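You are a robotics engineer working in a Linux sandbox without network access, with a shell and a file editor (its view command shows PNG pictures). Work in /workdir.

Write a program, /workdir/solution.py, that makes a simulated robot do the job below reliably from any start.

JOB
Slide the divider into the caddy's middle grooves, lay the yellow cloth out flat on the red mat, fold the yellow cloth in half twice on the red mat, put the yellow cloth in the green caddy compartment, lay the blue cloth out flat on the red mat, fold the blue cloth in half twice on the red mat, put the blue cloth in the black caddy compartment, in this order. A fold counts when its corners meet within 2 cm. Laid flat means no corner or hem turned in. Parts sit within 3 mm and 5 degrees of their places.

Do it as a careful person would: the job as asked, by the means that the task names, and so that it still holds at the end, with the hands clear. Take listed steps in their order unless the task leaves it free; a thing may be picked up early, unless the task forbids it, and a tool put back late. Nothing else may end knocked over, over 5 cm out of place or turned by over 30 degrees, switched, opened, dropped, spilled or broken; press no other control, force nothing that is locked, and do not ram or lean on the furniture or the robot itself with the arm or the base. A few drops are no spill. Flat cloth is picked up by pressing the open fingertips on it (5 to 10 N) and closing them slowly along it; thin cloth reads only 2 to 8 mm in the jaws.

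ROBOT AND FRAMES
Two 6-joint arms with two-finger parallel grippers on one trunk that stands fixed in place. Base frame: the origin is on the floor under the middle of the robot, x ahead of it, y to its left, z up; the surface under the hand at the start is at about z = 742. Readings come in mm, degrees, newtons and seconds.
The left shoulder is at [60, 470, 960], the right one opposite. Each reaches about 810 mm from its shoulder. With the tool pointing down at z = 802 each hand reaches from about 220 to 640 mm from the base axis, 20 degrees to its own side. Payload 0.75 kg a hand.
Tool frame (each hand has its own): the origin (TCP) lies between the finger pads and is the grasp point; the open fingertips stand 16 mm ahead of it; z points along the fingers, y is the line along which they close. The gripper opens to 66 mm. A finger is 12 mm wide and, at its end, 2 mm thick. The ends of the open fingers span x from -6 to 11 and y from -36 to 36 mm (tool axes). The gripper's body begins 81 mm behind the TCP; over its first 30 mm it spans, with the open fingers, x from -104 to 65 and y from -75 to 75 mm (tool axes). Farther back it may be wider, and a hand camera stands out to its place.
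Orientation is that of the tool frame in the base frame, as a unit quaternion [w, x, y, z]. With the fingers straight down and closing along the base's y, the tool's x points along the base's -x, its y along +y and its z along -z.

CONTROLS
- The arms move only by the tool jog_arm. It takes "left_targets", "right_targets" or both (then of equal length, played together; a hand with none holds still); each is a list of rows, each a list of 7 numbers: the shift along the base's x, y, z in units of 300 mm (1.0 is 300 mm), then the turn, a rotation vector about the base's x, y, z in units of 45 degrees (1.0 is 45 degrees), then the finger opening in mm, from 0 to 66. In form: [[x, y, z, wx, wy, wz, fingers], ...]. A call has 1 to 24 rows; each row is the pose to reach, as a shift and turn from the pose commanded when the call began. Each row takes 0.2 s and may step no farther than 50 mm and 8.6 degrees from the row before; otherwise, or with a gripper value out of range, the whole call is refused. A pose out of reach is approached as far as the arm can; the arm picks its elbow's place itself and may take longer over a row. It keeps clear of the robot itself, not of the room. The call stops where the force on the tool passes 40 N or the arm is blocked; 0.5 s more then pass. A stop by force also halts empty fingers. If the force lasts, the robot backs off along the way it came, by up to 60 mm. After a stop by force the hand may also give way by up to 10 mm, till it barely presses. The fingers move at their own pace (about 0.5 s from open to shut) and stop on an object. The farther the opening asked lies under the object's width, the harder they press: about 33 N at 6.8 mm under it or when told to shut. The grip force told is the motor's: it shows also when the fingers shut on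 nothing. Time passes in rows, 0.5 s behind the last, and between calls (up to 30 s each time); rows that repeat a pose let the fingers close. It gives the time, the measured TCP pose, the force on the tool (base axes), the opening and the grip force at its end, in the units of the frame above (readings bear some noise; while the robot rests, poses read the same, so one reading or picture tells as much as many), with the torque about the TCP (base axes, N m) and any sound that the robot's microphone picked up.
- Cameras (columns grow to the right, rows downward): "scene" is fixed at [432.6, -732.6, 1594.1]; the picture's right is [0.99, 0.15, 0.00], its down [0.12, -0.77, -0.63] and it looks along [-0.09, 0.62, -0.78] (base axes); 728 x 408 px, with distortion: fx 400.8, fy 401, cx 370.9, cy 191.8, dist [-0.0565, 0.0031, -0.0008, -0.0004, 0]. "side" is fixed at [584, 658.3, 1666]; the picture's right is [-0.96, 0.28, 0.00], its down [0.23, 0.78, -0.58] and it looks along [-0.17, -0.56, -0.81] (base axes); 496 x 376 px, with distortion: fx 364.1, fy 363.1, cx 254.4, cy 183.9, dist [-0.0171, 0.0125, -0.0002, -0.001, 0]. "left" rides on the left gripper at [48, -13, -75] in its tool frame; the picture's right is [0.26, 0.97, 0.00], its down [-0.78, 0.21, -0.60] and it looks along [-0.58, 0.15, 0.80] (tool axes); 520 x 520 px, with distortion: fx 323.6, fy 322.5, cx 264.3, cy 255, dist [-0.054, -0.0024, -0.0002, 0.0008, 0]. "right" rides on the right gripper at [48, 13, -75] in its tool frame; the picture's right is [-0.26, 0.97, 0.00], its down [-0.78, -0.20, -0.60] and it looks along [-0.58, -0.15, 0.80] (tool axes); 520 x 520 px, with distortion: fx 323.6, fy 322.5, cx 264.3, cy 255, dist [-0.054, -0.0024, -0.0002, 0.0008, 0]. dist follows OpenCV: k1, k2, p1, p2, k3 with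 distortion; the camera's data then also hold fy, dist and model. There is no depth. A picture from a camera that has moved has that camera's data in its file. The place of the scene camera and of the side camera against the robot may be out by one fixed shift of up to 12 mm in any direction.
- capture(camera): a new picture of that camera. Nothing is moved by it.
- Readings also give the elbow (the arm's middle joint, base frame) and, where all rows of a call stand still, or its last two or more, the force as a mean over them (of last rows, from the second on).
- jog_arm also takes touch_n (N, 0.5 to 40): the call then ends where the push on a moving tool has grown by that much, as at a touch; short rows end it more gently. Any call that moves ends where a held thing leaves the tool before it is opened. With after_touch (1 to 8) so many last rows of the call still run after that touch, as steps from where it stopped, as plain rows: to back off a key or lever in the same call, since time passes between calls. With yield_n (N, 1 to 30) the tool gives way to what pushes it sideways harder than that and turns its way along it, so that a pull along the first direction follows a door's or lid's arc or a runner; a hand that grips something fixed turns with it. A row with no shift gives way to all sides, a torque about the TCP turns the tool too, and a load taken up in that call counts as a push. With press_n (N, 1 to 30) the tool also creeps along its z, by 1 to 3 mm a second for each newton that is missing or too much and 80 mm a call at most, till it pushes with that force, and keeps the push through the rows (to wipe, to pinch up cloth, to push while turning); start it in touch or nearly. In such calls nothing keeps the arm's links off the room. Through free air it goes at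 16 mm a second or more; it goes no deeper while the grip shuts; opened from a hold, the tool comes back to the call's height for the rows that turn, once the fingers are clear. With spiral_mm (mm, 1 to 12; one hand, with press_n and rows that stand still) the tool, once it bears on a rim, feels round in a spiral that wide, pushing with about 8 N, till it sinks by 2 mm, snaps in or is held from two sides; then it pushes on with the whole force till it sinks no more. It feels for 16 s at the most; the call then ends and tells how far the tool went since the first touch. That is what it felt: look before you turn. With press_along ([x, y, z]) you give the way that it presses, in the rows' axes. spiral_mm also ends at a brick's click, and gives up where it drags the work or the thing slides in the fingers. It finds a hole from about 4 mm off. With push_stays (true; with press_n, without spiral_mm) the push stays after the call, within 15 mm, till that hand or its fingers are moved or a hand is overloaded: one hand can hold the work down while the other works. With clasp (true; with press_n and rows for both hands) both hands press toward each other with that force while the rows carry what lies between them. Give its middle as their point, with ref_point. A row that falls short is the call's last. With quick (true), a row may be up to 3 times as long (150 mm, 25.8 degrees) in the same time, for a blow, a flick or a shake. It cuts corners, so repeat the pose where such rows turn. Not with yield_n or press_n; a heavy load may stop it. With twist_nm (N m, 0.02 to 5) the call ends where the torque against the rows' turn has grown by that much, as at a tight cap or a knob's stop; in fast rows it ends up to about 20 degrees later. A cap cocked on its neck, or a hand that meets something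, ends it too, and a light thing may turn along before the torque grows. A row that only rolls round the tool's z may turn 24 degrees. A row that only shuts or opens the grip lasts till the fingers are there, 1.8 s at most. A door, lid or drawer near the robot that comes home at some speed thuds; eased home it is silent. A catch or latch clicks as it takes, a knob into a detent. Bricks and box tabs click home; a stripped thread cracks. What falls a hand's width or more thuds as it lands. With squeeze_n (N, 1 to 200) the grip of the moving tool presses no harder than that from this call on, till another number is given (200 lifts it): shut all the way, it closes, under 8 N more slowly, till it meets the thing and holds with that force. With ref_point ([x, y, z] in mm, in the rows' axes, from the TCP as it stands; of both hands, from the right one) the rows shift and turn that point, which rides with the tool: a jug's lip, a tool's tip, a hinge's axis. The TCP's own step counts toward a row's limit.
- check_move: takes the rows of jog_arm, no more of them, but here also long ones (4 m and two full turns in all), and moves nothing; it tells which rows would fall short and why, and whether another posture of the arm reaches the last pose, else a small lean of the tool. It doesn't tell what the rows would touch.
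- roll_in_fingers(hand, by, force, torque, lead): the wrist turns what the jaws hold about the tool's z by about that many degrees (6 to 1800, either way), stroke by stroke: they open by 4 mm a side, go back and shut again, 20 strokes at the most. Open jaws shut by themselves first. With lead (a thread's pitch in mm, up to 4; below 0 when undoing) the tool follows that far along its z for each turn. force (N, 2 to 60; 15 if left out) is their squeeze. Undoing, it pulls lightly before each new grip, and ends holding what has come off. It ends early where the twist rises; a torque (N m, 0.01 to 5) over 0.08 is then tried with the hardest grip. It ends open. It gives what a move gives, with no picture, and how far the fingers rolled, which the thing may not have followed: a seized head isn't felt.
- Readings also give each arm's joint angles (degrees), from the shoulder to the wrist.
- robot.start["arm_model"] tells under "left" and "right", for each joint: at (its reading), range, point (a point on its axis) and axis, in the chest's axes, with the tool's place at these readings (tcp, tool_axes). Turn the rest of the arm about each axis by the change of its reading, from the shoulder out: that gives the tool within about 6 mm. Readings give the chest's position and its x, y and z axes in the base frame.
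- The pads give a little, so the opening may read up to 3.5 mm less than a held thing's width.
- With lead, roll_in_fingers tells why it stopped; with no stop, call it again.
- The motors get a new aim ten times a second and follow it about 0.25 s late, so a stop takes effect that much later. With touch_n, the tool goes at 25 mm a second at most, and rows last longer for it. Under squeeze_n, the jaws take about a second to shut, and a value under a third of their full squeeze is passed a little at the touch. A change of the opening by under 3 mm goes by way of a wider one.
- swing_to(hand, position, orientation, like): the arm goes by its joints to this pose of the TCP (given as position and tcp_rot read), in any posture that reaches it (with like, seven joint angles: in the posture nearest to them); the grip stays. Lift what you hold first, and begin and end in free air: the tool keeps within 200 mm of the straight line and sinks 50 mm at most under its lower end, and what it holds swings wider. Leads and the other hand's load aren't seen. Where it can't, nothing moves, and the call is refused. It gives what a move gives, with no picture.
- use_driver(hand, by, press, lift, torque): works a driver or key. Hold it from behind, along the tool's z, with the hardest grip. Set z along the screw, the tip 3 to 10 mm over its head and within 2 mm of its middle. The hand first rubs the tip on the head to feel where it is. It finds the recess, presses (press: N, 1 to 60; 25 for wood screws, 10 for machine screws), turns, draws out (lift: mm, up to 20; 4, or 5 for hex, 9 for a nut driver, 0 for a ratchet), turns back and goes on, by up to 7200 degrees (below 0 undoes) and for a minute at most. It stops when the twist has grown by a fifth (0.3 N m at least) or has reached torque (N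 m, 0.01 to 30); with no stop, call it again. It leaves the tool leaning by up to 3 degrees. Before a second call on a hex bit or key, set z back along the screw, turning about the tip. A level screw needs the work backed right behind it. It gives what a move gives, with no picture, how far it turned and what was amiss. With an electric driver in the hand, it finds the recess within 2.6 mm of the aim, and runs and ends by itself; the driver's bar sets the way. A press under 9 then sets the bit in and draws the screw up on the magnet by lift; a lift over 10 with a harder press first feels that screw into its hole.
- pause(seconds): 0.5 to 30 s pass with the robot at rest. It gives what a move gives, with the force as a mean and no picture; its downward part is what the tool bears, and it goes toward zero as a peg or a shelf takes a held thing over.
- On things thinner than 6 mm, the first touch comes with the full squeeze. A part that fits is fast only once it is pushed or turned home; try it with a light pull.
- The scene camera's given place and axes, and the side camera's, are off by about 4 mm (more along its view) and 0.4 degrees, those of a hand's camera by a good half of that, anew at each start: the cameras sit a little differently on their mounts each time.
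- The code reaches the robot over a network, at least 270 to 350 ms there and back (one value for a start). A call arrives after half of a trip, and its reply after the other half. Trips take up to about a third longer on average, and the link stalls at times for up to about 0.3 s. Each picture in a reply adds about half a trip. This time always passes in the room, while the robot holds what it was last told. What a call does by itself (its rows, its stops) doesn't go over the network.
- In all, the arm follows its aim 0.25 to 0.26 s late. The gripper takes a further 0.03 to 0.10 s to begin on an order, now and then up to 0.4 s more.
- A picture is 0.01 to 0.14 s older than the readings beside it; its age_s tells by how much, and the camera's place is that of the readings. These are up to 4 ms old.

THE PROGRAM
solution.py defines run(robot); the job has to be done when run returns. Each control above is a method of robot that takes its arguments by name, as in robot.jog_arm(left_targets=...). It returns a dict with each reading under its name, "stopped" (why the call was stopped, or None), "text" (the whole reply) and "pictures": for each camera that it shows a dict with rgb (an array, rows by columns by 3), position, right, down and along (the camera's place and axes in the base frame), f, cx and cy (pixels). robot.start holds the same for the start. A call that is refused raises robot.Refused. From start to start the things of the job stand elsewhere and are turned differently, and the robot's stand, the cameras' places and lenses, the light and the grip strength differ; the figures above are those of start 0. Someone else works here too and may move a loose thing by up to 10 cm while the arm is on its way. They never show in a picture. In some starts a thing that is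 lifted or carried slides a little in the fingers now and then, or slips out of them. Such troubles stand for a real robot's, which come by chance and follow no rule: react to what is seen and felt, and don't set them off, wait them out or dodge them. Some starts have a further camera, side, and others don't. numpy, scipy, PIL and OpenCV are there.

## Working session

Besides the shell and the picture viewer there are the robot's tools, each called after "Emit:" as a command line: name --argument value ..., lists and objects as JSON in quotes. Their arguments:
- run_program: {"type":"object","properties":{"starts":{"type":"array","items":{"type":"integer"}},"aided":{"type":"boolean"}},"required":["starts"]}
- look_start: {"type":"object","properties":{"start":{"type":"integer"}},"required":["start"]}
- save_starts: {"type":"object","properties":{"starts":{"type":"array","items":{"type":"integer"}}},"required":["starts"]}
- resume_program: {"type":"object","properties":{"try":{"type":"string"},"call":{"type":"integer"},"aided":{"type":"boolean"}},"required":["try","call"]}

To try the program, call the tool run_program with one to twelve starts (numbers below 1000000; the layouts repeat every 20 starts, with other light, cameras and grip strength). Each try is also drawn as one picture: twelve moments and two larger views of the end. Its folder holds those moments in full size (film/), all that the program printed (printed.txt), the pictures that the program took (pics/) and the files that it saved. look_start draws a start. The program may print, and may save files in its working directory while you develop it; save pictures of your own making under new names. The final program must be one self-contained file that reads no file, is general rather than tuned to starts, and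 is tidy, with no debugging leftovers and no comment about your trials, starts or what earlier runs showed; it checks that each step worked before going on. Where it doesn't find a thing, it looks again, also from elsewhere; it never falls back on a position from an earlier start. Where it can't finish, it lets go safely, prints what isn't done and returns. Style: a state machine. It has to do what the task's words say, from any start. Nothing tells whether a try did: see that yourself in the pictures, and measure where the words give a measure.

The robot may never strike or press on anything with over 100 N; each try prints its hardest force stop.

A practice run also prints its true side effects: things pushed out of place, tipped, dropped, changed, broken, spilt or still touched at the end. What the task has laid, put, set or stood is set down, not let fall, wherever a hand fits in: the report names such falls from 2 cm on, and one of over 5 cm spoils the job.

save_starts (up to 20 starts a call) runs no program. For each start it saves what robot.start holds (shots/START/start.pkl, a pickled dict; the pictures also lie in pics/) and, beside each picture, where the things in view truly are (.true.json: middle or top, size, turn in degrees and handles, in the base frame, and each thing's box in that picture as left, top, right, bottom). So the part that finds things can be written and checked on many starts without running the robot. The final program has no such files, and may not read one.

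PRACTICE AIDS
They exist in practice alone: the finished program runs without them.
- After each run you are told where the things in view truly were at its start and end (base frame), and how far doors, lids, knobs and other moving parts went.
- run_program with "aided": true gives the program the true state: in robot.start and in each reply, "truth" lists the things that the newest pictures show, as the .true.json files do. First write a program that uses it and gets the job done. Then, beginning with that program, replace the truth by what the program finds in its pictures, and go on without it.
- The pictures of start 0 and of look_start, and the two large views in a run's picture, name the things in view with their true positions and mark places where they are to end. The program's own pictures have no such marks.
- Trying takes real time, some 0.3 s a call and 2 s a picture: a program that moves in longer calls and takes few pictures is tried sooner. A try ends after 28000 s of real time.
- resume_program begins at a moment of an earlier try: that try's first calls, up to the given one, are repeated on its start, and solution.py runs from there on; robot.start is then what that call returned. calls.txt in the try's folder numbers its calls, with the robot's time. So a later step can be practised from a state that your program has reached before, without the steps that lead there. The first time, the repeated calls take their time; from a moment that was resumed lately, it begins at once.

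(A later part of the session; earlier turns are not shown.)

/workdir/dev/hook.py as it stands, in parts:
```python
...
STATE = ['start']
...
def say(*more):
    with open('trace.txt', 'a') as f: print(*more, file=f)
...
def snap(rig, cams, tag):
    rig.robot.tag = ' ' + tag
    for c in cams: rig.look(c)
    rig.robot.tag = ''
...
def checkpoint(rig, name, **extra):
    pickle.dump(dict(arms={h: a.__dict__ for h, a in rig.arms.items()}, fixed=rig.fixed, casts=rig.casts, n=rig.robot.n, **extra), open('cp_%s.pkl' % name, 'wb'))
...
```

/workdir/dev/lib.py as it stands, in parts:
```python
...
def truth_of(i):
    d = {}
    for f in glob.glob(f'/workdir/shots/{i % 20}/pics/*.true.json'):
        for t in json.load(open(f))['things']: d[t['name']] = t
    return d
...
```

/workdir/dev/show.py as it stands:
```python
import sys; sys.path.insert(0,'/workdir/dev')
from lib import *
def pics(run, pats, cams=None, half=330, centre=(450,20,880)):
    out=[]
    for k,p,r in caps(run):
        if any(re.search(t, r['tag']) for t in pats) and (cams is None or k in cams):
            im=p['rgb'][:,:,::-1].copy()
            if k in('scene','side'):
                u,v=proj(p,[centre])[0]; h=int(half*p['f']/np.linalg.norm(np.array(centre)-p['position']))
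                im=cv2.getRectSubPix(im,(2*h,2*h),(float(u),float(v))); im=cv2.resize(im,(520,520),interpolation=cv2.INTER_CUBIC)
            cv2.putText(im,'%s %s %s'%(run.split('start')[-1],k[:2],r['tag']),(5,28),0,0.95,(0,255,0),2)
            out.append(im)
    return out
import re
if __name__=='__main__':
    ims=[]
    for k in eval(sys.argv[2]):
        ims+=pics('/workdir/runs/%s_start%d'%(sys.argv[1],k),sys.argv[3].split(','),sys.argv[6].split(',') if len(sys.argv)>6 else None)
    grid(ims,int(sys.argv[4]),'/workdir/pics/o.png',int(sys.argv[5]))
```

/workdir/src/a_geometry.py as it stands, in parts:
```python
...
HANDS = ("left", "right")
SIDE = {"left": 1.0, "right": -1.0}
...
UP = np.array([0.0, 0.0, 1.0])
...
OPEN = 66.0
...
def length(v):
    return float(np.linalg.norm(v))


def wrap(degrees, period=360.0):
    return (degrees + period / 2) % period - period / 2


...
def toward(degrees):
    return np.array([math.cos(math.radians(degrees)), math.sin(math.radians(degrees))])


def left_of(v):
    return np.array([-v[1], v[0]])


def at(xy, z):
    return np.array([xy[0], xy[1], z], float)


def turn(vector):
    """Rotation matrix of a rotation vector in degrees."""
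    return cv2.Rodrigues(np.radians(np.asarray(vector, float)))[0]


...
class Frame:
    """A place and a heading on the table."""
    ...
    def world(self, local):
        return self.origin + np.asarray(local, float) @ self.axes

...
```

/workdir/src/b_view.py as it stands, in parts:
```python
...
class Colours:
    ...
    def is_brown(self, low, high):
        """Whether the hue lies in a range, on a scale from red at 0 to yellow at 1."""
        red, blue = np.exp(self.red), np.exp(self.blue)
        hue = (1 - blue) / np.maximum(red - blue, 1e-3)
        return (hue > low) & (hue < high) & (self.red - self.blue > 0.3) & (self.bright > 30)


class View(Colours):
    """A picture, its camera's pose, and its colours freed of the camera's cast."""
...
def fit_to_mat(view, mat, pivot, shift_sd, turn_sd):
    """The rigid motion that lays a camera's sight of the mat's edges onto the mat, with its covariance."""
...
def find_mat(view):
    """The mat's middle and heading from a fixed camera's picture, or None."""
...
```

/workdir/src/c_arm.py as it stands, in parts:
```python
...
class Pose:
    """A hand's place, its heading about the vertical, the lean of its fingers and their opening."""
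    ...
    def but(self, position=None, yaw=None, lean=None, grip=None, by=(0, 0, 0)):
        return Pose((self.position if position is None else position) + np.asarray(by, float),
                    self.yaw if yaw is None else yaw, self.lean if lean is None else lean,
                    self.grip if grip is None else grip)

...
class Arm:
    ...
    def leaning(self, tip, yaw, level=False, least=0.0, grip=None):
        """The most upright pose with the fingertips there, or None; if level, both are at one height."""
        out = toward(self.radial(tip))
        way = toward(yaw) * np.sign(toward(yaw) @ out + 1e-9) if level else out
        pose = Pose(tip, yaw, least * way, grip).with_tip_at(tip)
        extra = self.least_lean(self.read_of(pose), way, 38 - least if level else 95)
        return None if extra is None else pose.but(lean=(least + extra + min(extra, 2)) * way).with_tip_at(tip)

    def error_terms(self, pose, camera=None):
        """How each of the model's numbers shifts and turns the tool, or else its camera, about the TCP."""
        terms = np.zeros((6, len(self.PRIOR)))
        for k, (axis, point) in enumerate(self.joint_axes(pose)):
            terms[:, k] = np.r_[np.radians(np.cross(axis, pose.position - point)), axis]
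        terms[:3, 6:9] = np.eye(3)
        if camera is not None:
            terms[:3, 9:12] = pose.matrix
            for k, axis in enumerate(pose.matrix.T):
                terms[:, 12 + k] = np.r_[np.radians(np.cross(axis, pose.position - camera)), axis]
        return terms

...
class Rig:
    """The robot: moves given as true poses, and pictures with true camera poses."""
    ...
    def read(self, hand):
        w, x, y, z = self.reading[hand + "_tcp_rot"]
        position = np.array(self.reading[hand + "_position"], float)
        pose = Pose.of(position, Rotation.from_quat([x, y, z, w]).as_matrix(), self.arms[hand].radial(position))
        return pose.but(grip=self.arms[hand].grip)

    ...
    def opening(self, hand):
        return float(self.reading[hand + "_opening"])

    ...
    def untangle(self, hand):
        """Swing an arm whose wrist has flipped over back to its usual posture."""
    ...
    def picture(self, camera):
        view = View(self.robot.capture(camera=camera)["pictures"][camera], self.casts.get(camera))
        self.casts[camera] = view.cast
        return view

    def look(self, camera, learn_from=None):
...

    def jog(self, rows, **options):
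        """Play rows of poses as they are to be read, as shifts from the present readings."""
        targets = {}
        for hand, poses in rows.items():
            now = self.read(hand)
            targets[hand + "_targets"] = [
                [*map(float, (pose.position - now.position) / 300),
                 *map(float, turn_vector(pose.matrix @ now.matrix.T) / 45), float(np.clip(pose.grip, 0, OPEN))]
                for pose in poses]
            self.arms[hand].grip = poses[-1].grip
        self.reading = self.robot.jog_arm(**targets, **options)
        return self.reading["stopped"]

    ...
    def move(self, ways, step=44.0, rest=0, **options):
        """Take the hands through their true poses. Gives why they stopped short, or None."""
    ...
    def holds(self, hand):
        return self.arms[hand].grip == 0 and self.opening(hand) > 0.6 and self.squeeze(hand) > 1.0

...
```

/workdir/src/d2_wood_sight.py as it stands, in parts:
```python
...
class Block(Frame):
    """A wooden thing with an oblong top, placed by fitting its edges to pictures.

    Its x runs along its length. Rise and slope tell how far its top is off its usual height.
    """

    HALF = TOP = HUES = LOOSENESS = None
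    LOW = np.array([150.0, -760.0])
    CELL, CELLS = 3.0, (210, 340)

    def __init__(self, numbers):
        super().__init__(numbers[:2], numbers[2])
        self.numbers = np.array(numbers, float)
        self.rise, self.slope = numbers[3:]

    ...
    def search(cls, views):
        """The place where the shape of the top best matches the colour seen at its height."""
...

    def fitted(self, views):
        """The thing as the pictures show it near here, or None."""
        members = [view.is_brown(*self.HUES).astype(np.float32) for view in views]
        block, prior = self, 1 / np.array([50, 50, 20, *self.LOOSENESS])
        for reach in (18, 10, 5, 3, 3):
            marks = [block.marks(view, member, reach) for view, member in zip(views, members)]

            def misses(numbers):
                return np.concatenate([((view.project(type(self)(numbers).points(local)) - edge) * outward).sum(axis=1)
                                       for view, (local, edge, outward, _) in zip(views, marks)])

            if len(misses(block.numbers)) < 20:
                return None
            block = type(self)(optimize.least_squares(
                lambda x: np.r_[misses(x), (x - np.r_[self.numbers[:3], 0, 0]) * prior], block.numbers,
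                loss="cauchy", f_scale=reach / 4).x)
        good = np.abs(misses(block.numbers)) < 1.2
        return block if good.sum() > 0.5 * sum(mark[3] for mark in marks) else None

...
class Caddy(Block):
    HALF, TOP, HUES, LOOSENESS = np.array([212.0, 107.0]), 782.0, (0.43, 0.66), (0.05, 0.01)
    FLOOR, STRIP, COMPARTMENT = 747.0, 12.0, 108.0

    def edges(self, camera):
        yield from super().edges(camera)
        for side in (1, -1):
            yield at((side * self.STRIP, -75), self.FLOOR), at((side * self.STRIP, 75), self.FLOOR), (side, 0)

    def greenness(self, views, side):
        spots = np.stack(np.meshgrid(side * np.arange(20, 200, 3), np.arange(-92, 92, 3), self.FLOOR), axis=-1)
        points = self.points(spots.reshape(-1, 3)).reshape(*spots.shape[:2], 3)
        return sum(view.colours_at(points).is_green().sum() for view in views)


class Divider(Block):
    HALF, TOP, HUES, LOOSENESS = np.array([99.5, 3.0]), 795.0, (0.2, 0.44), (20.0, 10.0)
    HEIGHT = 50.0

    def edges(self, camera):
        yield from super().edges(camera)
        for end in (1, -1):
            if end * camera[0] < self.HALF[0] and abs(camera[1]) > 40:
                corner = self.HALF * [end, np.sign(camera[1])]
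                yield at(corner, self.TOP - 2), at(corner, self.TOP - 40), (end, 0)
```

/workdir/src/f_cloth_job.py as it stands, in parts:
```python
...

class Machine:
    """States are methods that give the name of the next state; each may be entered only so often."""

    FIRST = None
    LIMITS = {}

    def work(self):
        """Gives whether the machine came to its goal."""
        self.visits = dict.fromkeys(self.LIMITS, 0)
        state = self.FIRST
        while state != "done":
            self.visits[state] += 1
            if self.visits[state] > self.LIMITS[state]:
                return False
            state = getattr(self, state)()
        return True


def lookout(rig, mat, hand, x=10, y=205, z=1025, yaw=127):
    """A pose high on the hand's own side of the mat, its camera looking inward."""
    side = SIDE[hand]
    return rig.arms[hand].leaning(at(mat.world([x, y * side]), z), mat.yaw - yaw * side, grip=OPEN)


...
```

```bash
cd /workdir/dev; rm -f ../pics/o.png; python3 show.py 014 "[0,1]" "over0,over90,groove,div90" 5 380 right; cat tools.py | head -60; python3 - <<'E'
from lib import *
T=truth_of(0)
for k,v in T.items(): print(k,v)
E
```

```text
import pickle, json, glob, os, sys
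import numpy as np, cv2
def load(run):
    return pickle.load(open(run + '/log.pkl', 'rb'))
def lastrun(k=-1):
    return sorted(glob.glob('/workdir/runs/*'))[k]
def proj(p, P):
    R = np.array([p['right'], p['down'], p['along']])
    Q = (np.atleast_2d(P) - p['position']) @ R.T
    x = Q[:, :2] / Q[:, 2:]
    r2 = (x ** 2).sum(1, keepdims=True)
    d = p['dist']
    x = x * (1 + d[0] * r2 + d[1] * r2 ** 2)
    out = x * [p['f'], p['fy']] + [p['cx'], p['cy']]
    out[(Q[:, 2] < 5) | (r2[:, 0] > 2.5)] = np.nan
    return out
def rect(c, size, yaw, z, n=30):
    a = np.radians(yaw); u = np.array([np.cos(a), np.sin(a)]) * size[0] / 2; v = np.array([-np.sin(a), np.cos(a)]) * size[1] / 2
    cs = [np.array(c[:2]) + s * u + t * v for s, t in [(1, 1), (1, -1), (-1, -1), (-1, 1), (1, 1)]]
    pts = np.vstack([np.linspace(cs[i], cs[i + 1], n) for i in range(4)])
    return np.c_[pts, np.full(len(pts), z)]
def poly(im, uv, col=(0, 255, 0)):
    for a, b in zip(uv[:-1], uv[1:]):
        if np.isfinite(a).all() and np.isfinite(b).all():
            cv2.line(im, tuple((a * 16).astype(int)), tuple((b * 16).astype(int)), col, 1, cv2.LINE_AA, 4)
def grid(ims, n, path, size=None):
    if size: ims = [cv2.resize(i, (int(i.shape[1] * size / i.shape[0]), size), interpolation=cv2.INTER_AREA if size < i.shape[0] else cv2.INTER_CUBIC) for i in ims]
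    H = max(i.shape[0] for i in ims); W = max(i.shape[1] for i in ims)
    ims = [cv2.copyMakeBorder(i, 0, H - i.shape[0], 0, W - i.shape[1], cv2.BORDER_CONSTANT) for i in ims]
    while len(ims) % n: ims.append(np.zeros_like(ims[0]))
    cv2.imwrite(path, np.vstack([np.hstack(ims[i:i + n]) for i in range(0, len(ims), n)]))
def ortho(p, x0, x1, y0, y1, z=742, s=1.0):
    """top view: up = +x, left = +y"""
    xs = np.arange(x1, x0, -1 / s); ys = np.arange(y1, y0, -1 / s)
    X, Y = np.meshgrid(xs, ys, indexing='ij')
    uv = proj(p, np.c_[X.ravel(), Y.ravel(), np.full(X.size, z)]).astype(np.float32)
    uv = np.nan_to_num(uv, nan=-10).reshape(*X.shape, 2)
    return cv2.remap(p['rgb'][:, :, ::-1].copy(), uv[..., 0], uv[..., 1], cv2.INTER_CUBIC)
def caps(run):
    return [(kw, rep['pictures'][kw], rep) for n, kw, rep in load(run) if n == 'cap']
def sheet(run, n=4, size=390, sel=None, path='/workdir/pics/o.png', sq=True):
    ims = []
    for i, (c, p, rep) in enumerate(caps(run)):
        if sel is not None and i not in sel: continue
        im = p['rgb'][:, :, ::-1].copy()
        if sq and im.shape[1] > im.shape[0]:
            u = proj(p, [[430, 30, 850]])[0, 0]; h = im.shape[0]
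            a = int(np.clip(u - h / 2, 0, im.shape[1] - h)); im = im[:, a:a + h].copy()
        cv2.putText(im, '%d %s' % (i, c), (5, 22), 0, 0.7, (0, 255, 0), 2)
        ims.append(im)
    grid(ims, n, path, size)
if __name__ == '__main__':
    run = sys.argv[1] if len(sys.argv) > 1 and sys.argv[1] != '-' else lastrun()
    sheet(run, int(sys.argv[2]) if len(sys.argv) > 2 else 4, int(sys.argv[3]) if len(sys.argv) > 3 else 390, eval(sys.argv[4]) if len(sys.argv) > 4 else None)
divider {'name': 'divider', 'centre': [337.0, -197.0, 770.0], 'size': [199.0, 6.0, 50.0], 'yaw': 7.0, 'tilt': 0, 'foot_top_z': [745.0, 795.0]}
yellow cloth {'name': 'yellow cloth', 'centre': [369.0, 370.0, 761.0], 'corners': [[463.0, 290.0, 750.0], [475.0, 400.0, 747.0], [303.0, 454.0, 741.0], [351.0, 266.0, 741.0]], 'top_z': 801.0, 'box': [220, -26, 472, 169]}
red mat {'name': 'red mat', 'top': [450.0, 50.0, 742.0], 'size': [400.0, 420.0], 'yaw': -90.0}
green caddy compartment {'name': 'green caddy compartment', 'top': [347.0, -355.0, 747.0], 'size': [196.0, 192.0], 'yaw': -90.0}
blue cloth {'name': 'blue cloth', 'centre': [588.0, 385.0, 757.0], 'corners': [[652.0, 313.0, 761.0], [652.0, 466.0, 741.0], [504.0, 428.0, 743.0], [555.0, 278.0, 741.0]], 'top_z': 801.0, 'box': [197, 172, 344, 313]}
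black caddy compartment {'name': 'black caddy compartment', 'top': [563.0, -355.0, 747.0], 'size': [196.0, 192.0], 'yaw': -90.0}
slotted rest {'name': 'slotted rest', 'centre': [337.0, -197.0, 749.0], 'size': [120.0, 40.0, 18.0], 'yaw': 7.0, 'tilt': 0, 'foot_top_z': [740.0, 758.0]}
wooden caddy {'name': 'wooden caddy', 'centre': [455.0, -355.0, 761.0], 'size': [214.0, 424.0, 42.0], 'yaw': -90.0, 'tilt': 0, 'foot_top_z': [740.0, 782.0]}
```

View /workdir/pics/o.png

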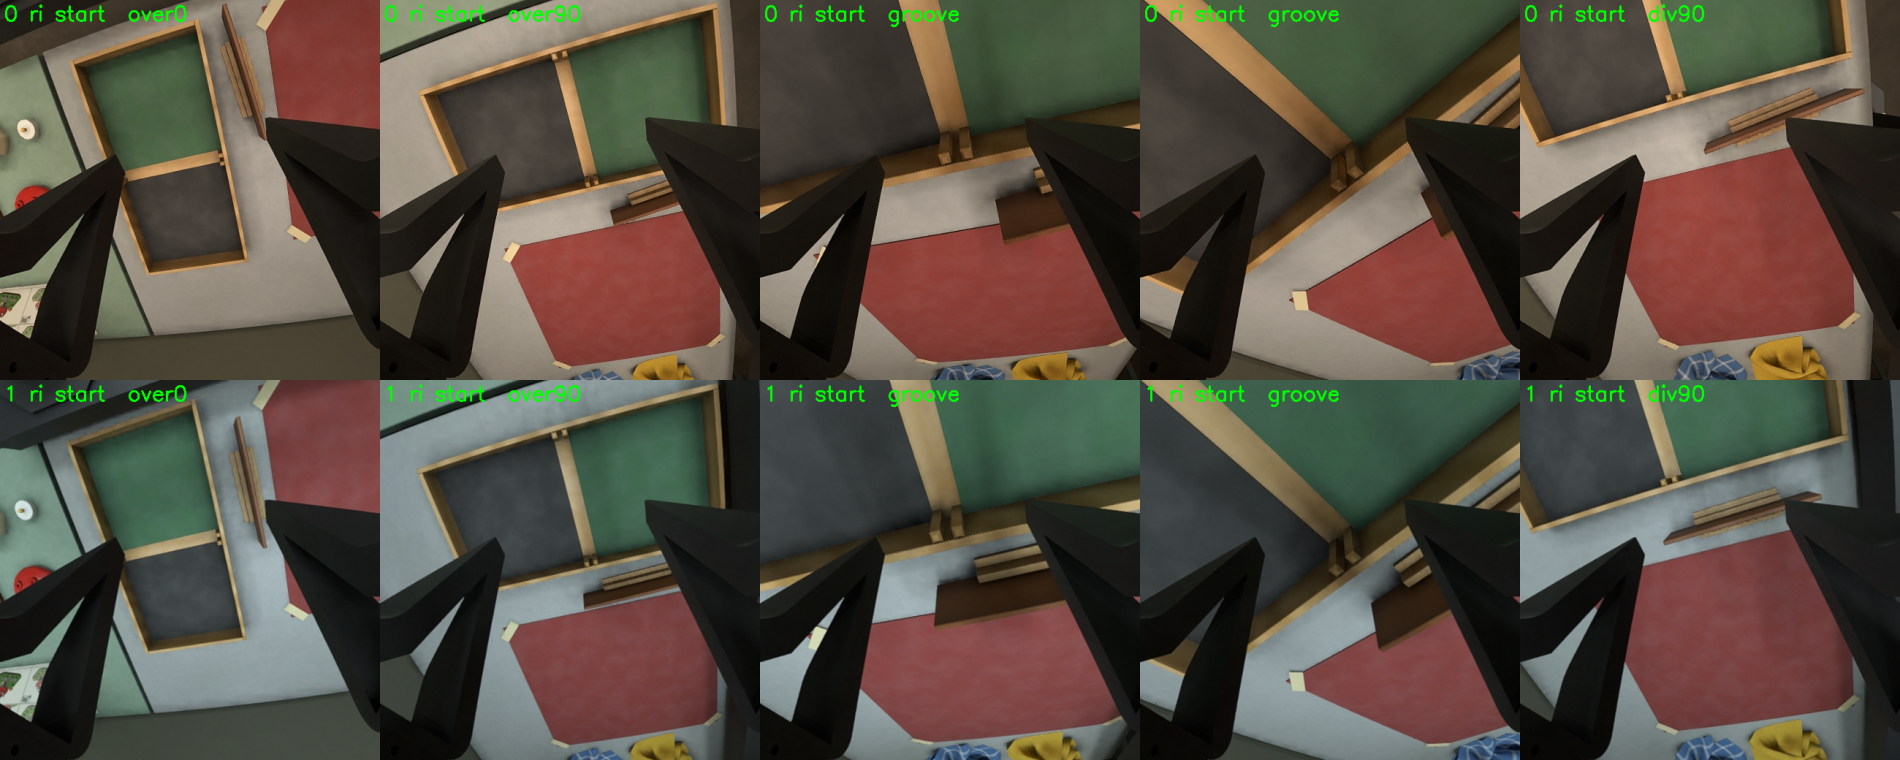

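```bash
cd /workdir; python3 - <<'E'
import re
p='src/d2_wood_sight.py'; s=open(p).read()
s=s.replace('''    HALF = TOP = HUES = LOOSENESS = None''','''    HALF = TOP = HUES = None''')
s=s.replace('''    def fitted(self, views):
        """The thing as the pictures show it near here, or None."""
        members = [view.is_brown(*self.HUES).astype(np.float32) for view in views]
        block, prior = self, 1 / np.array([50, 50, 20, *self.LOOSENESS])''','''    def fitted(self, views, level=True):
        """The thing as the pictures show it near here, or None."""
        members = [view.is_brown(*self.HUES).astype(np.float32) for view in views]
        block, prior = self, 1 / np.array([50, 50, 20, *((0.05, 0.01) if level else (20, 10))])''')
s=s.replace('''    HALF, TOP, HUES, LOOSENESS = np.array([212.0, 107.0]), 782.0, (0.43, 0.66), (0.05, 0.01)
    FLOOR, STRIP, COMPARTMENT = 747.0, 12.0, 108.0''','''    HALF, TOP, HUES = np.array([212.0, 107.0]), 782.0, (0.43, 0.66)
    FLOOR, WALL, STRIP, COMPARTMENT = 747.0, 6.0, 12.0, 108.0''')
s=s.replace('''    HALF, TOP, HUES, LOOSENESS = np.array([99.5, 3.0]), 795.0, (0.2, 0.44), (20.0, 10.0)''','''    HALF, TOP, HUES = np.array([99.5, 3.0]), 795.0, (0.2, 0.44)''')
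s=s.replace('''(x - np.r_[self.numbers[:3], 0, 0]) * prior]''','''(x - self.numbers) * prior]''')
open(p,'w').write(s)

p='src/c_arm.py'; s=open(p).read()
s=s.replace('''    def error_terms(self, pose, camera=None):''','''    def aiming(self, target, yaw, tilt, distance):
        """A pose whose camera has a point clear of the fingers, on a line of sight so far off the vertical."""
        pose = Pose(target, yaw, (tilt - 13) * toward(yaw), OPEN)
        sight = at(math.sin(math.radians(tilt)) * toward(yaw), -math.cos(math.radians(tilt)))
        return pose.but(by=-distance * sight - pose.matrix @ [48, 0, -75])

    def error_terms(self, pose, camera=None):''')
s=s.replace('''    def jog(self, rows, **options):''','''    def calibrate(self, mat):
        """Learn from the mat's edges where the hands and all the cameras truly are."""
        for x, y, z, yaw, lean in ((-150, 170, 900, -35, 0), (-40, 200, 880, -70, 24), (170, 210, 900, -135, 0),
                                   (50, 220, 960, -105, 0), (-110, 200, 1064, -62, 0)):
            self.move({hand: self.arms[hand].leaning(at(mat.world([x, y * side]), z), yaw * side, least=lean, grip=OPEN)
                       for hand, side in SIDE.items()})
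            for hand in HANDS:
                self.look(hand, mat)
        for camera in self.fixed:
            view = self.picture(camera)
            fit = fit_to_mat(view, mat, view.position, 12.0, 0.5)
            self.fixed[camera] = fit and fit[0]

    def jog(self, rows, **options):''')
open(p,'w').write(s)

p='src/f_cloth_job.py'; s=open(p).read()
i=s.index('class Machine:'); j=s.index('def lookout')
machine=s[i:j]
s=s[:i]+s[j:]
open(p,'w').write(s)
open('src/e2_machine.py','w').write('\n\n# ---------------------------------------------------------------- state machines\n\n'+machine.rstrip()+'\n')
E
git init -q 2>/dev/null; mv src/e_handling.py src/e1_handling.py; mv src/d_cloth_sight.py src/d1_cloth_sight.py
cat > src/e3_divider_job.py <<'E'


# ---------------------------------------------------------------- the work on the divider

def see_caddy(rig, mat, near=None, attempt=0):
    """Look over the caddy's side of the table. Gives the caddy, or None, and the pictures."""
    middle = (near.origin if near else mat.world([0, -400])) + 50 * min(attempt, 1) * toward(120 * attempt)
    views = []
    for offset, z, yaw, lean in (((0, -15), 1060, 90, -15), ((-65, 95), 1080, 0, -18)):
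        rig.untangle("right")
        rig.move({"right": Pose(at(middle + offset, z), yaw, lean * toward(yaw), OPEN)})
        views.append(rig.look("right", mat))
    return Caddy.find(views, near), views


class DividerJob(Machine):
    FIRST = "find"
    LIMITS = dict(find=8, grasp=6, carry=6, insert=6, check=6)
    SEAT = Divider.TOP - Divider.HEIGHT

    def __init__(self, rig, mat):
        self.rig, self.mat, self.arm = rig, mat, rig.arms["right"]
        self.caddy = self.divider = None
        self.hold = self.pitch = None

    def survey(self, divider):
        """The divider from two views across it, or None."""
        yaw = 45 + wrap(divider.yaw + 45, 180)
        views = []
        for tilt in (-3, 33):
            self.rig.move({"right": self.arm.aiming(at(divider.origin, divider.TOP), yaw, tilt, 260)})
            views.append(self.rig.look("right", self.mat))
        rough = Divider.find(views[:1], divider)
        return rough and rough.fitted(views, level=False)

    def is_in_place(self):
        return (length(self.divider.origin - self.caddy.origin) < 4 and abs(self.divider.rise) < 4
                and abs(wrap(self.divider.yaw - self.caddy.yaw - 90, 180)) < 2 and abs(self.divider.slope) < 2)

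    def holding(self, gap, height, tilt):
        """The pose that has the divider's lower end so far from its groove's back and above the seat."""
        yaw = 90 + wrap(self.caddy.yaw, 180)
        along = toward(yaw)
        corner = at(self.caddy.origin - along * (Caddy.HALF[1] - Caddy.WALL - gap), self.SEAT + height)
        lever = turn(tilt * at(-left_of(along), 0)) @ at(along * self.hold[0], self.hold[1])
        return Pose(corner + lever, yaw, (self.pitch + tilt) * along, 0)

    def is_held(self):
        return self.rig.holds("right") and 2 < self.rig.opening("right") < 9

    # -- states

    def find(self):
        self.caddy, views = see_caddy(self.rig, self.mat, self.caddy, self.visits["find"] - 1)
        self.divider = self.survey(Divider.search(views + [self.rig.look("scene")]))
        if self.caddy is None or self.divider is None:
            return "find"
        return "done" if self.is_in_place() else "grasp"

    def grasp(self):
        rig, divider = self.rig, self.divider
        yaw = 45 + wrap(divider.yaw - 45, 180)
        pose = Pose(at(divider.origin, divider.TOP + divider.rise - 10), yaw, grip=36)
        if rig.move({"right": pose.but(by=90 * UP, grip=OPEN)}):
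            return "find"
        again = divider.fitted([rig.look("right")])
        if again is None or length(again.origin - divider.origin) > 7:
            return "find"
        if any(rig.move({"right": pose.but(by=height * UP)}, step=25) for height in (35, 14, 5, 0)):
            rig.move({"right": pose.but(by=90 * UP)})
            return "find"
        rig.jog({"right": [rig.read("right").but(grip=0)] * 2}, squeeze_n=40)
        if not self.is_held():
            rig.move({"right": [pose, pose.but(by=90 * UP)]})
            return "find"
        now = rig.pose("right")
        self.hold = Divider.HALF[0] + (now.position[:2] - divider.origin) @ toward(yaw), now.position[2] - self.SEAT
        self.pitch = now.lean @ toward(yaw)
        return "carry"

    def carry(self):
        rig, now = self.rig, self.rig.pose("right")
        if rig.move({"right": now.but(by=35 * UP)}, step=12) or not self.is_held():
            return "done"
        rig.move({"right": [now.but(by=62 * UP), self.holding(12, 66, 0)]}, step=30)
        return "insert" if self.is_held() else "done"

    def insert(self):
        rig = self.rig
        for gap, height in ((7, 60), (5, 53), (4.5, 47), (4.5, 42)):
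            rig.move({"right": self.holding(gap, height, 7)}, step=12)
        rig.move({"right": self.holding(4.5, 22, 7)}, step=7)
        rig.move({"right": self.holding(-4, 21, 7)}, step=5)
        rig.move({"right": self.holding(0, 16, 0)}, step=4)
        rig.jog({"right": [rig.read("right")] * 12}, press_n=7, press_along=[0, 0, -1])
        now = rig.pose("right")
        rig.move({"right": [now.but(grip=30), now.but(grip=30), now.but(by=70 * UP, grip=30)]}, step=24)
        return "check"

    def check(self):
        self.divider = self.survey(Divider([*self.caddy.origin, self.caddy.yaw + 90, 0, 0]))
        return "done"
E
cat > dev/common.py <<'E'

def calibrate(robot):
    rig = Rig(robot)
    mats = [m for m in (find_mat(View(robot.start['pictures'][c])) for c in rig.fixed) if m is not None]
    mat = Frame(np.mean([m.origin for m in mats], axis=0), np.mean([m.yaw for m in mats]))
    rig.calibrate(mat)
    say('calibrated', mat.origin, rig.arms['left'].errors, rig.arms['right'].errors, rig.fixed)
    checkpoint(rig, 'start', mat=mat.__dict__)
    return rig, mat
E
cat > dev/e13.py <<'E'
def truth(rig):
    T = {t['name']: t for t in rig.robot.log[-1][2].get('truth', [])}
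    return ' '.join('%s %s y%s t%s' % (n, T[n]['centre'], T[n].get('yaw'), T[n].get('tilt')) for n in ('divider', 'wooden caddy', 'slotted rest') if n in T)
_move = Rig.move
def wrapped(rig, ways, step=44.0, rest=0, **k):
    out = _move(rig, ways, step, rest, **k)
    if 'carry' in STATE[0] or 'insert' in STATE[0] and step < 12 or 'insert' in STATE[0] and rig.pose('right').position[2] < 843:
        snap(rig, ['right'], 'held'); say('      TRUE', truth(rig), 'tcp', rig.pose('right').position)
    return out
Rig.move = wrapped
_survey = DividerJob.survey
def survey(self, d):
    out = _survey(self, d); say('SURVEY', out and out.numbers, 'caddy', self.caddy and self.caddy.numbers, truth(self.rig), self.hold, self.pitch)
    return out
DividerJob.survey = survey
def experiment(robot):
    global CLOCK; CLOCK = 110
    rig, mat = calibrate(robot)
    job = DividerJob(rig, mat); job.work()
    print(job.divider and job.is_in_place())
E
dev/build.sh dev/common.py dev/e13.py; cd dev; python3 fake.py 0; tail -n 12 /tmp/fake_start0/trace.txt | cut -c1-200
```

```text
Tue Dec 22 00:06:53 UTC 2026
None
0 == d:find8 -> find t=103 real=30 
#72 d:find7 see_caddy t=83.1 n14   | r tip[ 504.5 -383.2 1045. ] aim[ 504.5 -383.2 1045. ] yaw90 lean[  0. -15.] F[-1.  1.  0.] o66.0 g30
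#74 d:find7 see_caddy t=86.8 n14   | r tip[ 432.6 -267.  1065.4] aim[ 432.6 -267.  1065.4] yaw0 lean[-18.  -0.] F[-1.  1.  0.] o66.0 g30
#77 d:find7 survey.survey t=89.2 n8   | r tip[212.9 -38.5 954.4] aim[212.9 -38.5 954.4] yaw-3 lean[-16.   1.] F[-1.  1.  0.] o66.0 g30
#79 d:find7 survey.survey t=91.3 n6   | r tip[113.  -33.1 943.2] aim[113.  -33.1 943.2] yaw-3 lean[20. -1.] F[-1.  1.  0.] o66.0 g30
SURVEY None caddy None  None None
== d:find7 -> find t=91 real=27 
#81 d:find8 see_caddy t=94.9 n14   | r tip[ 429.5 -339.8 1045. ] aim[ 429.5 -339.8 1045. ] yaw90 lean[  0. -15.] F[-1.  1.  0.] o66.0 g30
#83 d:find8 see_caddy t=98.6 n14   | r tip[ 357.6 -223.6 1065.4] aim[ 357.6 -223.6 1065.4] yaw0 lean[-18.  -0.] F[-1.  1.  0.] o66.0 g30
#86 d:find8 survey.survey t=100.6 n6   | r tip[212.9 -38.5 954.4] aim[212.9 -38.5 954.4] yaw-3 lean[-16.   1.] F[-1.  1.  0.] o66.0 g30
#88 d:find8 survey.survey t=102.7 n6   | r tip[113.  -33.1 943.2] aim[113.  -33.1 943.2] yaw-3 lean[20. -1.] F[-1.  1.  0.] o66.0 g30
SURVEY None caddy None  None None
== d:find8 -> find t=103 real=30 
```

Emit:
run_program --starts '[100,101,102,103,104,105,106,107,108,109,110,111]' --aided true

```text
start 100: the program ran to its end; ended at 78 s after 55 calls; force stops 0; side effects: none; picture: runs/015_start100/film.png
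truly, at the start (base frame, mm): divider middle [337.0, -197.0, 770.0], turned 7.0 degrees; yellow cloth middle [369.0, 370.0, 761.0]; red mat top [450.0, 50.0, 742.0], turned -90.0 degrees; green caddy compartment top [347.0, -355.0, 747.0], turned -90.0 degrees; blue cloth middle [588.0, 385.0, 757.0]; black caddy compartment top [563.0, -355.0, 747.0], turned -90.0 degrees; slotted rest middle [337.0, -197.0, 749.0], turned 7.0 degrees; wooden caddy middle [455.0, -355.0, 761.0], turned -90.0 degrees
truly, at the end (base frame, mm): divider middle [452.0, -362.0, 771.0], turned 90.0 degrees; yellow cloth middle [369.0, 370.0, 761.0]; red mat top [450.0, 50.0, 742.0], turned -90.0 degrees; green caddy compartment top [344.0, -361.0, 747.0], turned -90.0 degrees; blue cloth middle [588.0, 385.0, 757.0]; black caddy compartment top [560.0, -362.0, 747.0], turned -90.0 degrees; wooden caddy middle [452.0, -362.0, 761.0], turned -90.0 degrees; slotted rest middle [337.0, -203.0, 749.0], turned 7.0 degrees; battery tea light middle [320.0, -610.0, 758.0], turned -90.0 degrees; toadstool roof middle [490.0, -665.0, 768.0], turned -90.0 degrees; house wall middle [320.0, -705.0, 771.0], turned -90.0 degrees
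None

start 101: the program ran to its end; ended at 78 s after 54 calls; force stops 0; side effects: none; picture: runs/015_start101/film.png
truly, at the start (base frame, mm): divider middle [334.0, -242.0, 770.0], turned 2.0 degrees; yellow cloth middle [319.0, 320.0, 761.0]; red mat top [400.0, 0.0, 742.0], turned -90.0 degrees; green caddy compartment top [297.0, -405.0, 747.0], turned -90.0 degrees; blue cloth middle [538.0, 335.0, 757.0]; black caddy compartment top [513.0, -405.0, 747.0], turned -90.0 degrees; slotted rest middle [334.0, -242.0, 749.0], turned 2.0 degrees; wooden caddy middle [405.0, -405.0, 761.0], turned -90.0 degrees
truly, at the end (base frame, mm): divider middle [405.0, -410.0, 771.0], turned 90.0 degrees; yellow cloth middle [319.0, 320.0, 761.0]; red mat top [400.0, 0.0, 742.0], turned -90.0 degrees; green caddy compartment top [296.0, -409.0, 747.0], turned -90.0 degrees; blue cloth middle [538.0, 335.0, 757.0]; black caddy compartment top [512.0, -409.0, 747.0], turned -90.0 degrees; wooden caddy middle [404.0, -409.0, 761.0], turned -90.0 degrees; slotted rest middle [333.0, -246.0, 749.0], turned 2.0 degrees; battery tea light middle [270.0, -660.0, 758.0], turned -90.0 degrees; toadstool roof middle [440.0, -715.0, 768.0], turned -90.0 degrees; house wall middle [270.0, -755.0, 771.0], turned -90.0 degrees
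None

start 102: the program ran to its end; ended at 75 s after 54 calls; force stops 0; side effects: none; picture: runs/015_start102/film.png
truly, at the start (base frame, mm): divider middle [328.0, -244.0, 770.0], turned 5.0 degrees; yellow cloth middle [319.0, 320.0, 761.0]; red mat top [400.0, 0.0, 742.0], turned -90.0 degrees; green caddy compartment top [297.0, -405.0, 747.0], turned -90.0 degrees; blue cloth middle [538.0, 335.0, 757.0]; black caddy compartment top [513.0, -405.0, 747.0], turned -90.0 degrees; slotted rest middle [328.0, -244.0, 749.0], turned 5.0 degrees
truly, at the end (base frame, mm): divider middle [405.0, -415.0, 771.0], turned 90.0 degrees; yellow cloth middle [319.0, 320.0, 761.0]; red mat top [400.0, 0.0, 742.0], turned -90.0 degrees; green caddy compartment top [296.0, -414.0, 747.0], turned -90.0 degrees; blue cloth middle [538.0, 335.0, 757.0]; black caddy compartment top [512.0, -414.0, 747.0], turned -90.0 degrees; wooden caddy middle [404.0, -414.0, 761.0], turned -90.0 degrees; slotted rest middle [327.0, -249.0, 749.0], turned 5.0 degrees; battery tea light middle [270.0, -660.0, 758.0], turned -90.0 degrees; toadstool roof middle [440.0, -715.0, 768.0], turned -90.0 degrees; house wall middle [270.0, -755.0, 771.0], turned -90.0 degrees
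None

start 103: the program ran to its end; ended at 76 s after 54 calls; force stops 0; side effects: none; picture: runs/015_start103/film.png
truly, at the start (base frame, mm): divider middle [308.0, -247.0, 770.0], turned -6.0 degrees; yellow cloth middle [319.0, 320.0, 761.0]; red mat top [400.0, 0.0, 742.0], turned -90.0 degrees; green caddy compartment top [297.0, -405.0, 747.0], turned -90.0 degrees; blue cloth middle [538.0, 335.0, 757.0]; black caddy compartment top [513.0, -405.0, 747.0], turned -90.0 degrees; slotted rest middle [308.0, -247.0, 749.0], turned -6.0 degrees; wooden caddy middle [405.0, -405.0, 761.0], turned -90.0 degrees
truly, at the end (base frame, mm): divider middle [403.0, -407.0, 789.0], turned 90.0 degrees; yellow cloth middle [319.0, 320.0, 761.0]; red mat top [400.0, 0.0, 742.0], turned -90.0 degrees; green caddy compartment top [296.0, -407.0, 747.0], turned -90.0 degrees; blue cloth middle [538.0, 335.0, 757.0]; black caddy compartment top [512.0, -407.0, 747.0], turned -90.0 degrees; wooden caddy middle [404.0, -407.0, 761.0], turned -90.0 degrees; slotted rest middle [307.0, -250.0, 749.0], turned -5.0 degrees; battery tea light middle [270.0, -660.0, 758.0], turned -90.0 degrees; toadstool roof middle [440.0, -715.0, 768.0], turned -90.0 degrees; house wall middle [270.0, -755.0, 771.0], turned -90.0 degrees
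None

start 104: the program ran to its end; ended at 74 s after 56 calls; force stops 0; side effects: none; picture: runs/015_start104/film.png
truly, at the start (base frame, mm): divider middle [459.0, -195.0, 770.0], turned 5.0 degrees; yellow cloth middle [369.0, 370.0, 761.0]; red mat top [450.0, 50.0, 742.0], turned -90.0 degrees; green caddy compartment top [347.0, -355.0, 747.0], turned -90.0 degrees; blue cloth middle [588.0, 385.0, 757.0]; black caddy compartment top [563.0, -355.0, 747.0], turned -90.0 degrees; slotted rest middle [459.0, -195.0, 749.0], turned 5.0 degrees; wooden caddy middle [455.0, -355.0, 761.0], turned -90.0 degrees
truly, at the end (base frame, mm): divider middle [452.0, -366.0, 771.0], turned 89.0 degrees; yellow cloth middle [369.0, 370.0, 761.0]; red mat top [450.0, 50.0, 742.0], turned -90.0 degrees; green caddy compartment top [343.0, -364.0, 747.0], turned -91.0 degrees; blue cloth middle [588.0, 385.0, 757.0]; black caddy compartment top [559.0, -366.0, 747.0], turned -91.0 degrees; wooden caddy middle [451.0, -365.0, 761.0], turned -91.0 degrees; slotted rest middle [456.0, -203.0, 749.0], turned 5.0 degrees; battery tea light middle [320.0, -610.0, 758.0], turned -90.0 degrees; toadstool roof middle [490.0, -665.0, 768.0], turned -90.0 degrees; house wall middle [320.0, -705.0, 771.0], turned -90.0 degrees
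None

start 105: the program ran to its end; ended at 75 s after 54 calls; force stops 0; side effects: none; picture: runs/015_start105/film.png
truly, at the start (base frame, mm): divider middle [311.0, -255.0, 770.0], turned 1.0 degrees; yellow cloth middle [319.0, 320.0, 761.0]; red mat top [400.0, 0.0, 742.0], turned -90.0 degrees; green caddy compartment top [297.0, -405.0, 747.0], turned -90.0 degrees; blue cloth middle [538.0, 335.0, 757.0]; black caddy compartment top [513.0, -405.0, 747.0], turned -90.0 degrees; slotted rest middle [311.0, -255.0, 749.0], turned 1.0 degrees; wooden caddy middle [405.0, -405.0, 761.0], turned -90.0 degrees
truly, at the end (base frame, mm): divider middle [405.0, -405.0, 789.0], turned 90.0 degrees; yellow cloth middle [319.0, 320.0, 761.0]; red mat top [400.0, 0.0, 742.0], turned -90.0 degrees; green caddy compartment top [297.0, -405.0, 747.0], turned -90.0 degrees; blue cloth middle [538.0, 335.0, 757.0]; black caddy compartment top [513.0, -405.0, 747.0], turned -90.0 degrees; wooden caddy middle [405.0, -405.0, 761.0], turned -90.0 degrees; slotted rest middle [310.0, -259.0, 749.0], turned 2.0 degrees; battery tea light middle [270.0, -660.0, 758.0], turned -90.0 degrees; toadstool roof middle [440.0, -715.0, 768.0], turned -90.0 degrees; house wall middle [270.0, -755.0, 771.0], turned -90.0 degrees
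None

start 106: the program ran to its end; ended at 73 s after 55 calls; force stops 0; side effects: none; picture: runs/015_start106/film.png
truly, at the start (base frame, mm): divider middle [385.0, -253.0, 770.0], turned 9.0 degrees; yellow cloth middle [319.0, 320.0, 761.0]; red mat top [400.0, 0.0, 742.0], turned -90.0 degrees; green caddy compartment top [297.0, -405.0, 747.0], turned -90.0 degrees; blue cloth middle [538.0, 335.0, 757.0]; black caddy compartment top [513.0, -405.0, 747.0], turned -90.0 degrees; slotted rest middle [385.0, -253.0, 749.0], turned 9.0 degrees; wooden caddy middle [405.0, -405.0, 761.0], turned -90.0 degrees
truly, at the end (base frame, mm): divider middle [403.0, -410.0, 771.0], turned 90.0 degrees; yellow cloth middle [319.0, 320.0, 761.0]; red mat top [400.0, 0.0, 742.0], turned -90.0 degrees; green caddy compartment top [295.0, -410.0, 747.0], turned -90.0 degrees; blue cloth middle [538.0, 335.0, 757.0]; black caddy compartment top [511.0, -410.0, 747.0], turned -90.0 degrees; wooden caddy middle [403.0, -410.0, 761.0], turned -90.0 degrees; slotted rest middle [384.0, -256.0, 749.0], turned 9.0 degrees; battery tea light middle [270.0, -660.0, 758.0], turned -90.0 degrees; toadstool roof middle [440.0, -715.0, 768.0], turned -90.0 degrees; house wall middle [270.0, -755.0, 771.0], turned -90.0 degrees
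None

start 107: the program ran to its end; ended at 74 s after 54 calls; force stops 0; side effects: none; picture: runs/015_start107/film.png
truly, at the start (base frame, mm): divider middle [372.0, -253.0, 770.0], turned -2.0 degrees; yellow cloth middle [319.0, 320.0, 761.0]; red mat top [400.0, 0.0, 742.0], turned -90.0 degrees; green caddy compartment top [297.0, -405.0, 747.0], turned -90.0 degrees; blue cloth middle [538.0, 335.0, 757.0]; black caddy compartment top [513.0, -405.0, 747.0], turned -90.0 degrees; slotted rest middle [372.0, -253.0, 749.0], turned -2.0 degrees; wooden caddy middle [405.0, -405.0, 761.0], turned -90.0 degrees
truly, at the end (base frame, mm): divider middle [404.0, -410.0, 771.0], turned 90.0 degrees; yellow cloth middle [319.0, 320.0, 761.0]; red mat top [400.0, 0.0, 742.0], turned -90.0 degrees; green caddy compartment top [295.0, -409.0, 747.0], turned -90.0 degrees; blue cloth middle [538.0, 335.0, 757.0]; black caddy compartment top [511.0, -410.0, 747.0], turned -90.0 degrees; wooden caddy middle [403.0, -409.0, 761.0], turned -90.0 degrees; slotted rest middle [370.0, -256.0, 749.0], turned -2.0 degrees; battery tea light middle [270.0, -660.0, 758.0], turned -90.0 degrees; toadstool roof middle [440.0, -715.0, 768.0], turned -90.0 degrees; house wall middle [270.0, -755.0, 771.0], turned -90.0 degrees
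None

start 108: the program ran to its end; ended at 75 s after 54 calls; force stops 0; side effects: none; picture: runs/015_start108/film.png
truly, at the start (base frame, mm): divider middle [326.0, -246.0, 770.0], turned -8.0 degrees; yellow cloth middle [319.0, 320.0, 761.0]; red mat top [400.0, 0.0, 742.0], turned -90.0 degrees; green caddy compartment top [297.0, -405.0, 747.0], turned -90.0 degrees; blue cloth middle [538.0, 335.0, 757.0]; black caddy compartment top [513.0, -405.0, 747.0], turned -90.0 degrees; slotted rest middle [326.0, -246.0, 749.0], turned -8.0 degrees; wooden caddy middle [405.0, -405.0, 761.0], turned -90.0 degrees
truly, at the end (base frame, mm): divider middle [404.0, -405.0, 789.0], turned 90.0 degrees; yellow cloth middle [319.0, 320.0, 761.0]; red mat top [400.0, 0.0, 742.0], turned -90.0 degrees; green caddy compartment top [297.0, -405.0, 747.0], turned -90.0 degrees; blue cloth middle [538.0, 335.0, 757.0]; black caddy compartment top [513.0, -405.0, 747.0], turned -90.0 degrees; wooden caddy middle [405.0, -405.0, 761.0], turned -90.0 degrees; slotted rest middle [323.0, -251.0, 749.0], turned -8.0 degrees; battery tea light middle [270.0, -660.0, 758.0], turned -90.0 degrees; toadstool roof middle [440.0, -715.0, 768.0], turned -90.0 degrees; house wall middle [270.0, -755.0, 771.0], turned -90.0 degrees
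None

start 109: the program ran to its end; ended at 48 s after 35 calls; force stops 0; side effects: caddy divider is still touched; picture: runs/015_start109/film.png
truly, at the start (base frame, mm): divider middle [356.0, -261.0, 770.0], turned 1.0 degrees; yellow cloth middle [319.0, 320.0, 761.0]; red mat top [400.0, 0.0, 742.0], turned -90.0 degrees; green caddy compartment top [297.0, -405.0, 747.0], turned -90.0 degrees; blue cloth middle [538.0, 335.0, 757.0]; black caddy compartment top [513.0, -405.0, 747.0], turned -90.0 degrees; slotted rest middle [356.0, -261.0, 749.0], turned 1.0 degrees; wooden caddy middle [405.0, -405.0, 761.0], turned -90.0 degrees
truly, at the end (base frame, mm): divider middle [349.0, -267.0, 787.0], turned 1.0 degrees; yellow cloth middle [319.0, 320.0, 761.0]; red mat top [400.0, 0.0, 742.0], turned -90.0 degrees; green caddy compartment top [297.0, -405.0, 747.0], turned -90.0 degrees; blue cloth middle [538.0, 335.0, 757.0]; black caddy compartment top [513.0, -405.0, 747.0], turned -90.0 degrees; slotted rest middle [354.0, -265.0, 749.0], turned 1.0 degrees; wooden caddy middle [405.0, -405.0, 761.0], turned -90.0 degrees; battery tea light middle [270.0, -660.0, 758.0], turned -90.0 degrees
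False

start 110: the program ran to its end; ended at 75 s after 54 calls; force stops 0; side effects: none; picture: runs/015_start110/film.png
truly, at the start (base frame, mm): divider middle [356.0, -254.0, 770.0], turned -8.0 degrees; yellow cloth middle [319.0, 320.0, 761.0]; red mat top [400.0, 0.0, 742.0], turned -90.0 degrees; green caddy compartment top [297.0, -405.0, 747.0], turned -90.0 degrees; blue cloth middle [538.0, 335.0, 757.0]; black caddy compartment top [513.0, -405.0, 747.0], turned -90.0 degrees; slotted rest middle [356.0, -254.0, 749.0], turned -8.0 degrees; wooden caddy middle [405.0, -405.0, 761.0], turned -90.0 degrees
truly, at the end (base frame, mm): divider middle [403.0, -413.0, 771.0], turned 89.0 degrees; yellow cloth middle [319.0, 320.0, 761.0]; red mat top [400.0, 0.0, 742.0], turned -90.0 degrees; green caddy compartment top [295.0, -412.0, 747.0], turned -91.0 degrees; blue cloth middle [538.0, 335.0, 757.0]; black caddy compartment top [511.0, -414.0, 747.0], turned -91.0 degrees; wooden caddy middle [403.0, -413.0, 761.0], turned -91.0 degrees; slotted rest middle [353.0, -260.0, 749.0], turned -8.0 degrees; battery tea light middle [270.0, -660.0, 758.0], turned -90.0 degrees; toadstool roof middle [440.0, -715.0, 768.0], turned -90.0 degrees; house wall middle [270.0, -755.0, 771.0], turned -90.0 degrees
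None

start 111: the program ran to its end; ended at 78 s after 54 calls; force stops 0; side effects: none; picture: runs/015_start111/film.png
truly, at the start (base frame, mm): divider middle [333.0, -190.0, 770.0], turned 1.0 degrees; yellow cloth middle [369.0, 370.0, 761.0]; red mat top [450.0, 50.0, 742.0], turned -90.0 degrees; green caddy compartment top [347.0, -355.0, 747.0], turned -90.0 degrees; blue cloth middle [588.0, 385.0, 757.0]; black caddy compartment top [563.0, -355.0, 747.0], turned -90.0 degrees; slotted rest middle [333.0, -190.0, 749.0], turned 1.0 degrees; wooden caddy middle [455.0, -355.0, 761.0], turned -90.0 degrees
truly, at the end (base frame, mm): divider middle [452.0, -365.0, 771.0], turned 90.0 degrees; yellow cloth middle [369.0, 370.0, 761.0]; red mat top [450.0, 50.0, 742.0], turned -90.0 degrees; green caddy compartment top [343.0, -364.0, 747.0], turned -90.0 degrees; blue cloth middle [588.0, 385.0, 757.0]; black caddy compartment top [559.0, -365.0, 747.0], turned -90.0 degrees; wooden caddy middle [451.0, -364.0, 761.0], turned -90.0 degrees; slotted rest middle [331.0, -197.0, 749.0], turned 1.0 degrees; battery tea light middle [320.0, -610.0, 758.0], turned -90.0 degrees; toadstool roof middle [490.0, -665.0, 768.0], turned -90.0 degrees; house wall middle [320.0, -705.0, 771.0], turned -90.0 degrees
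None
```

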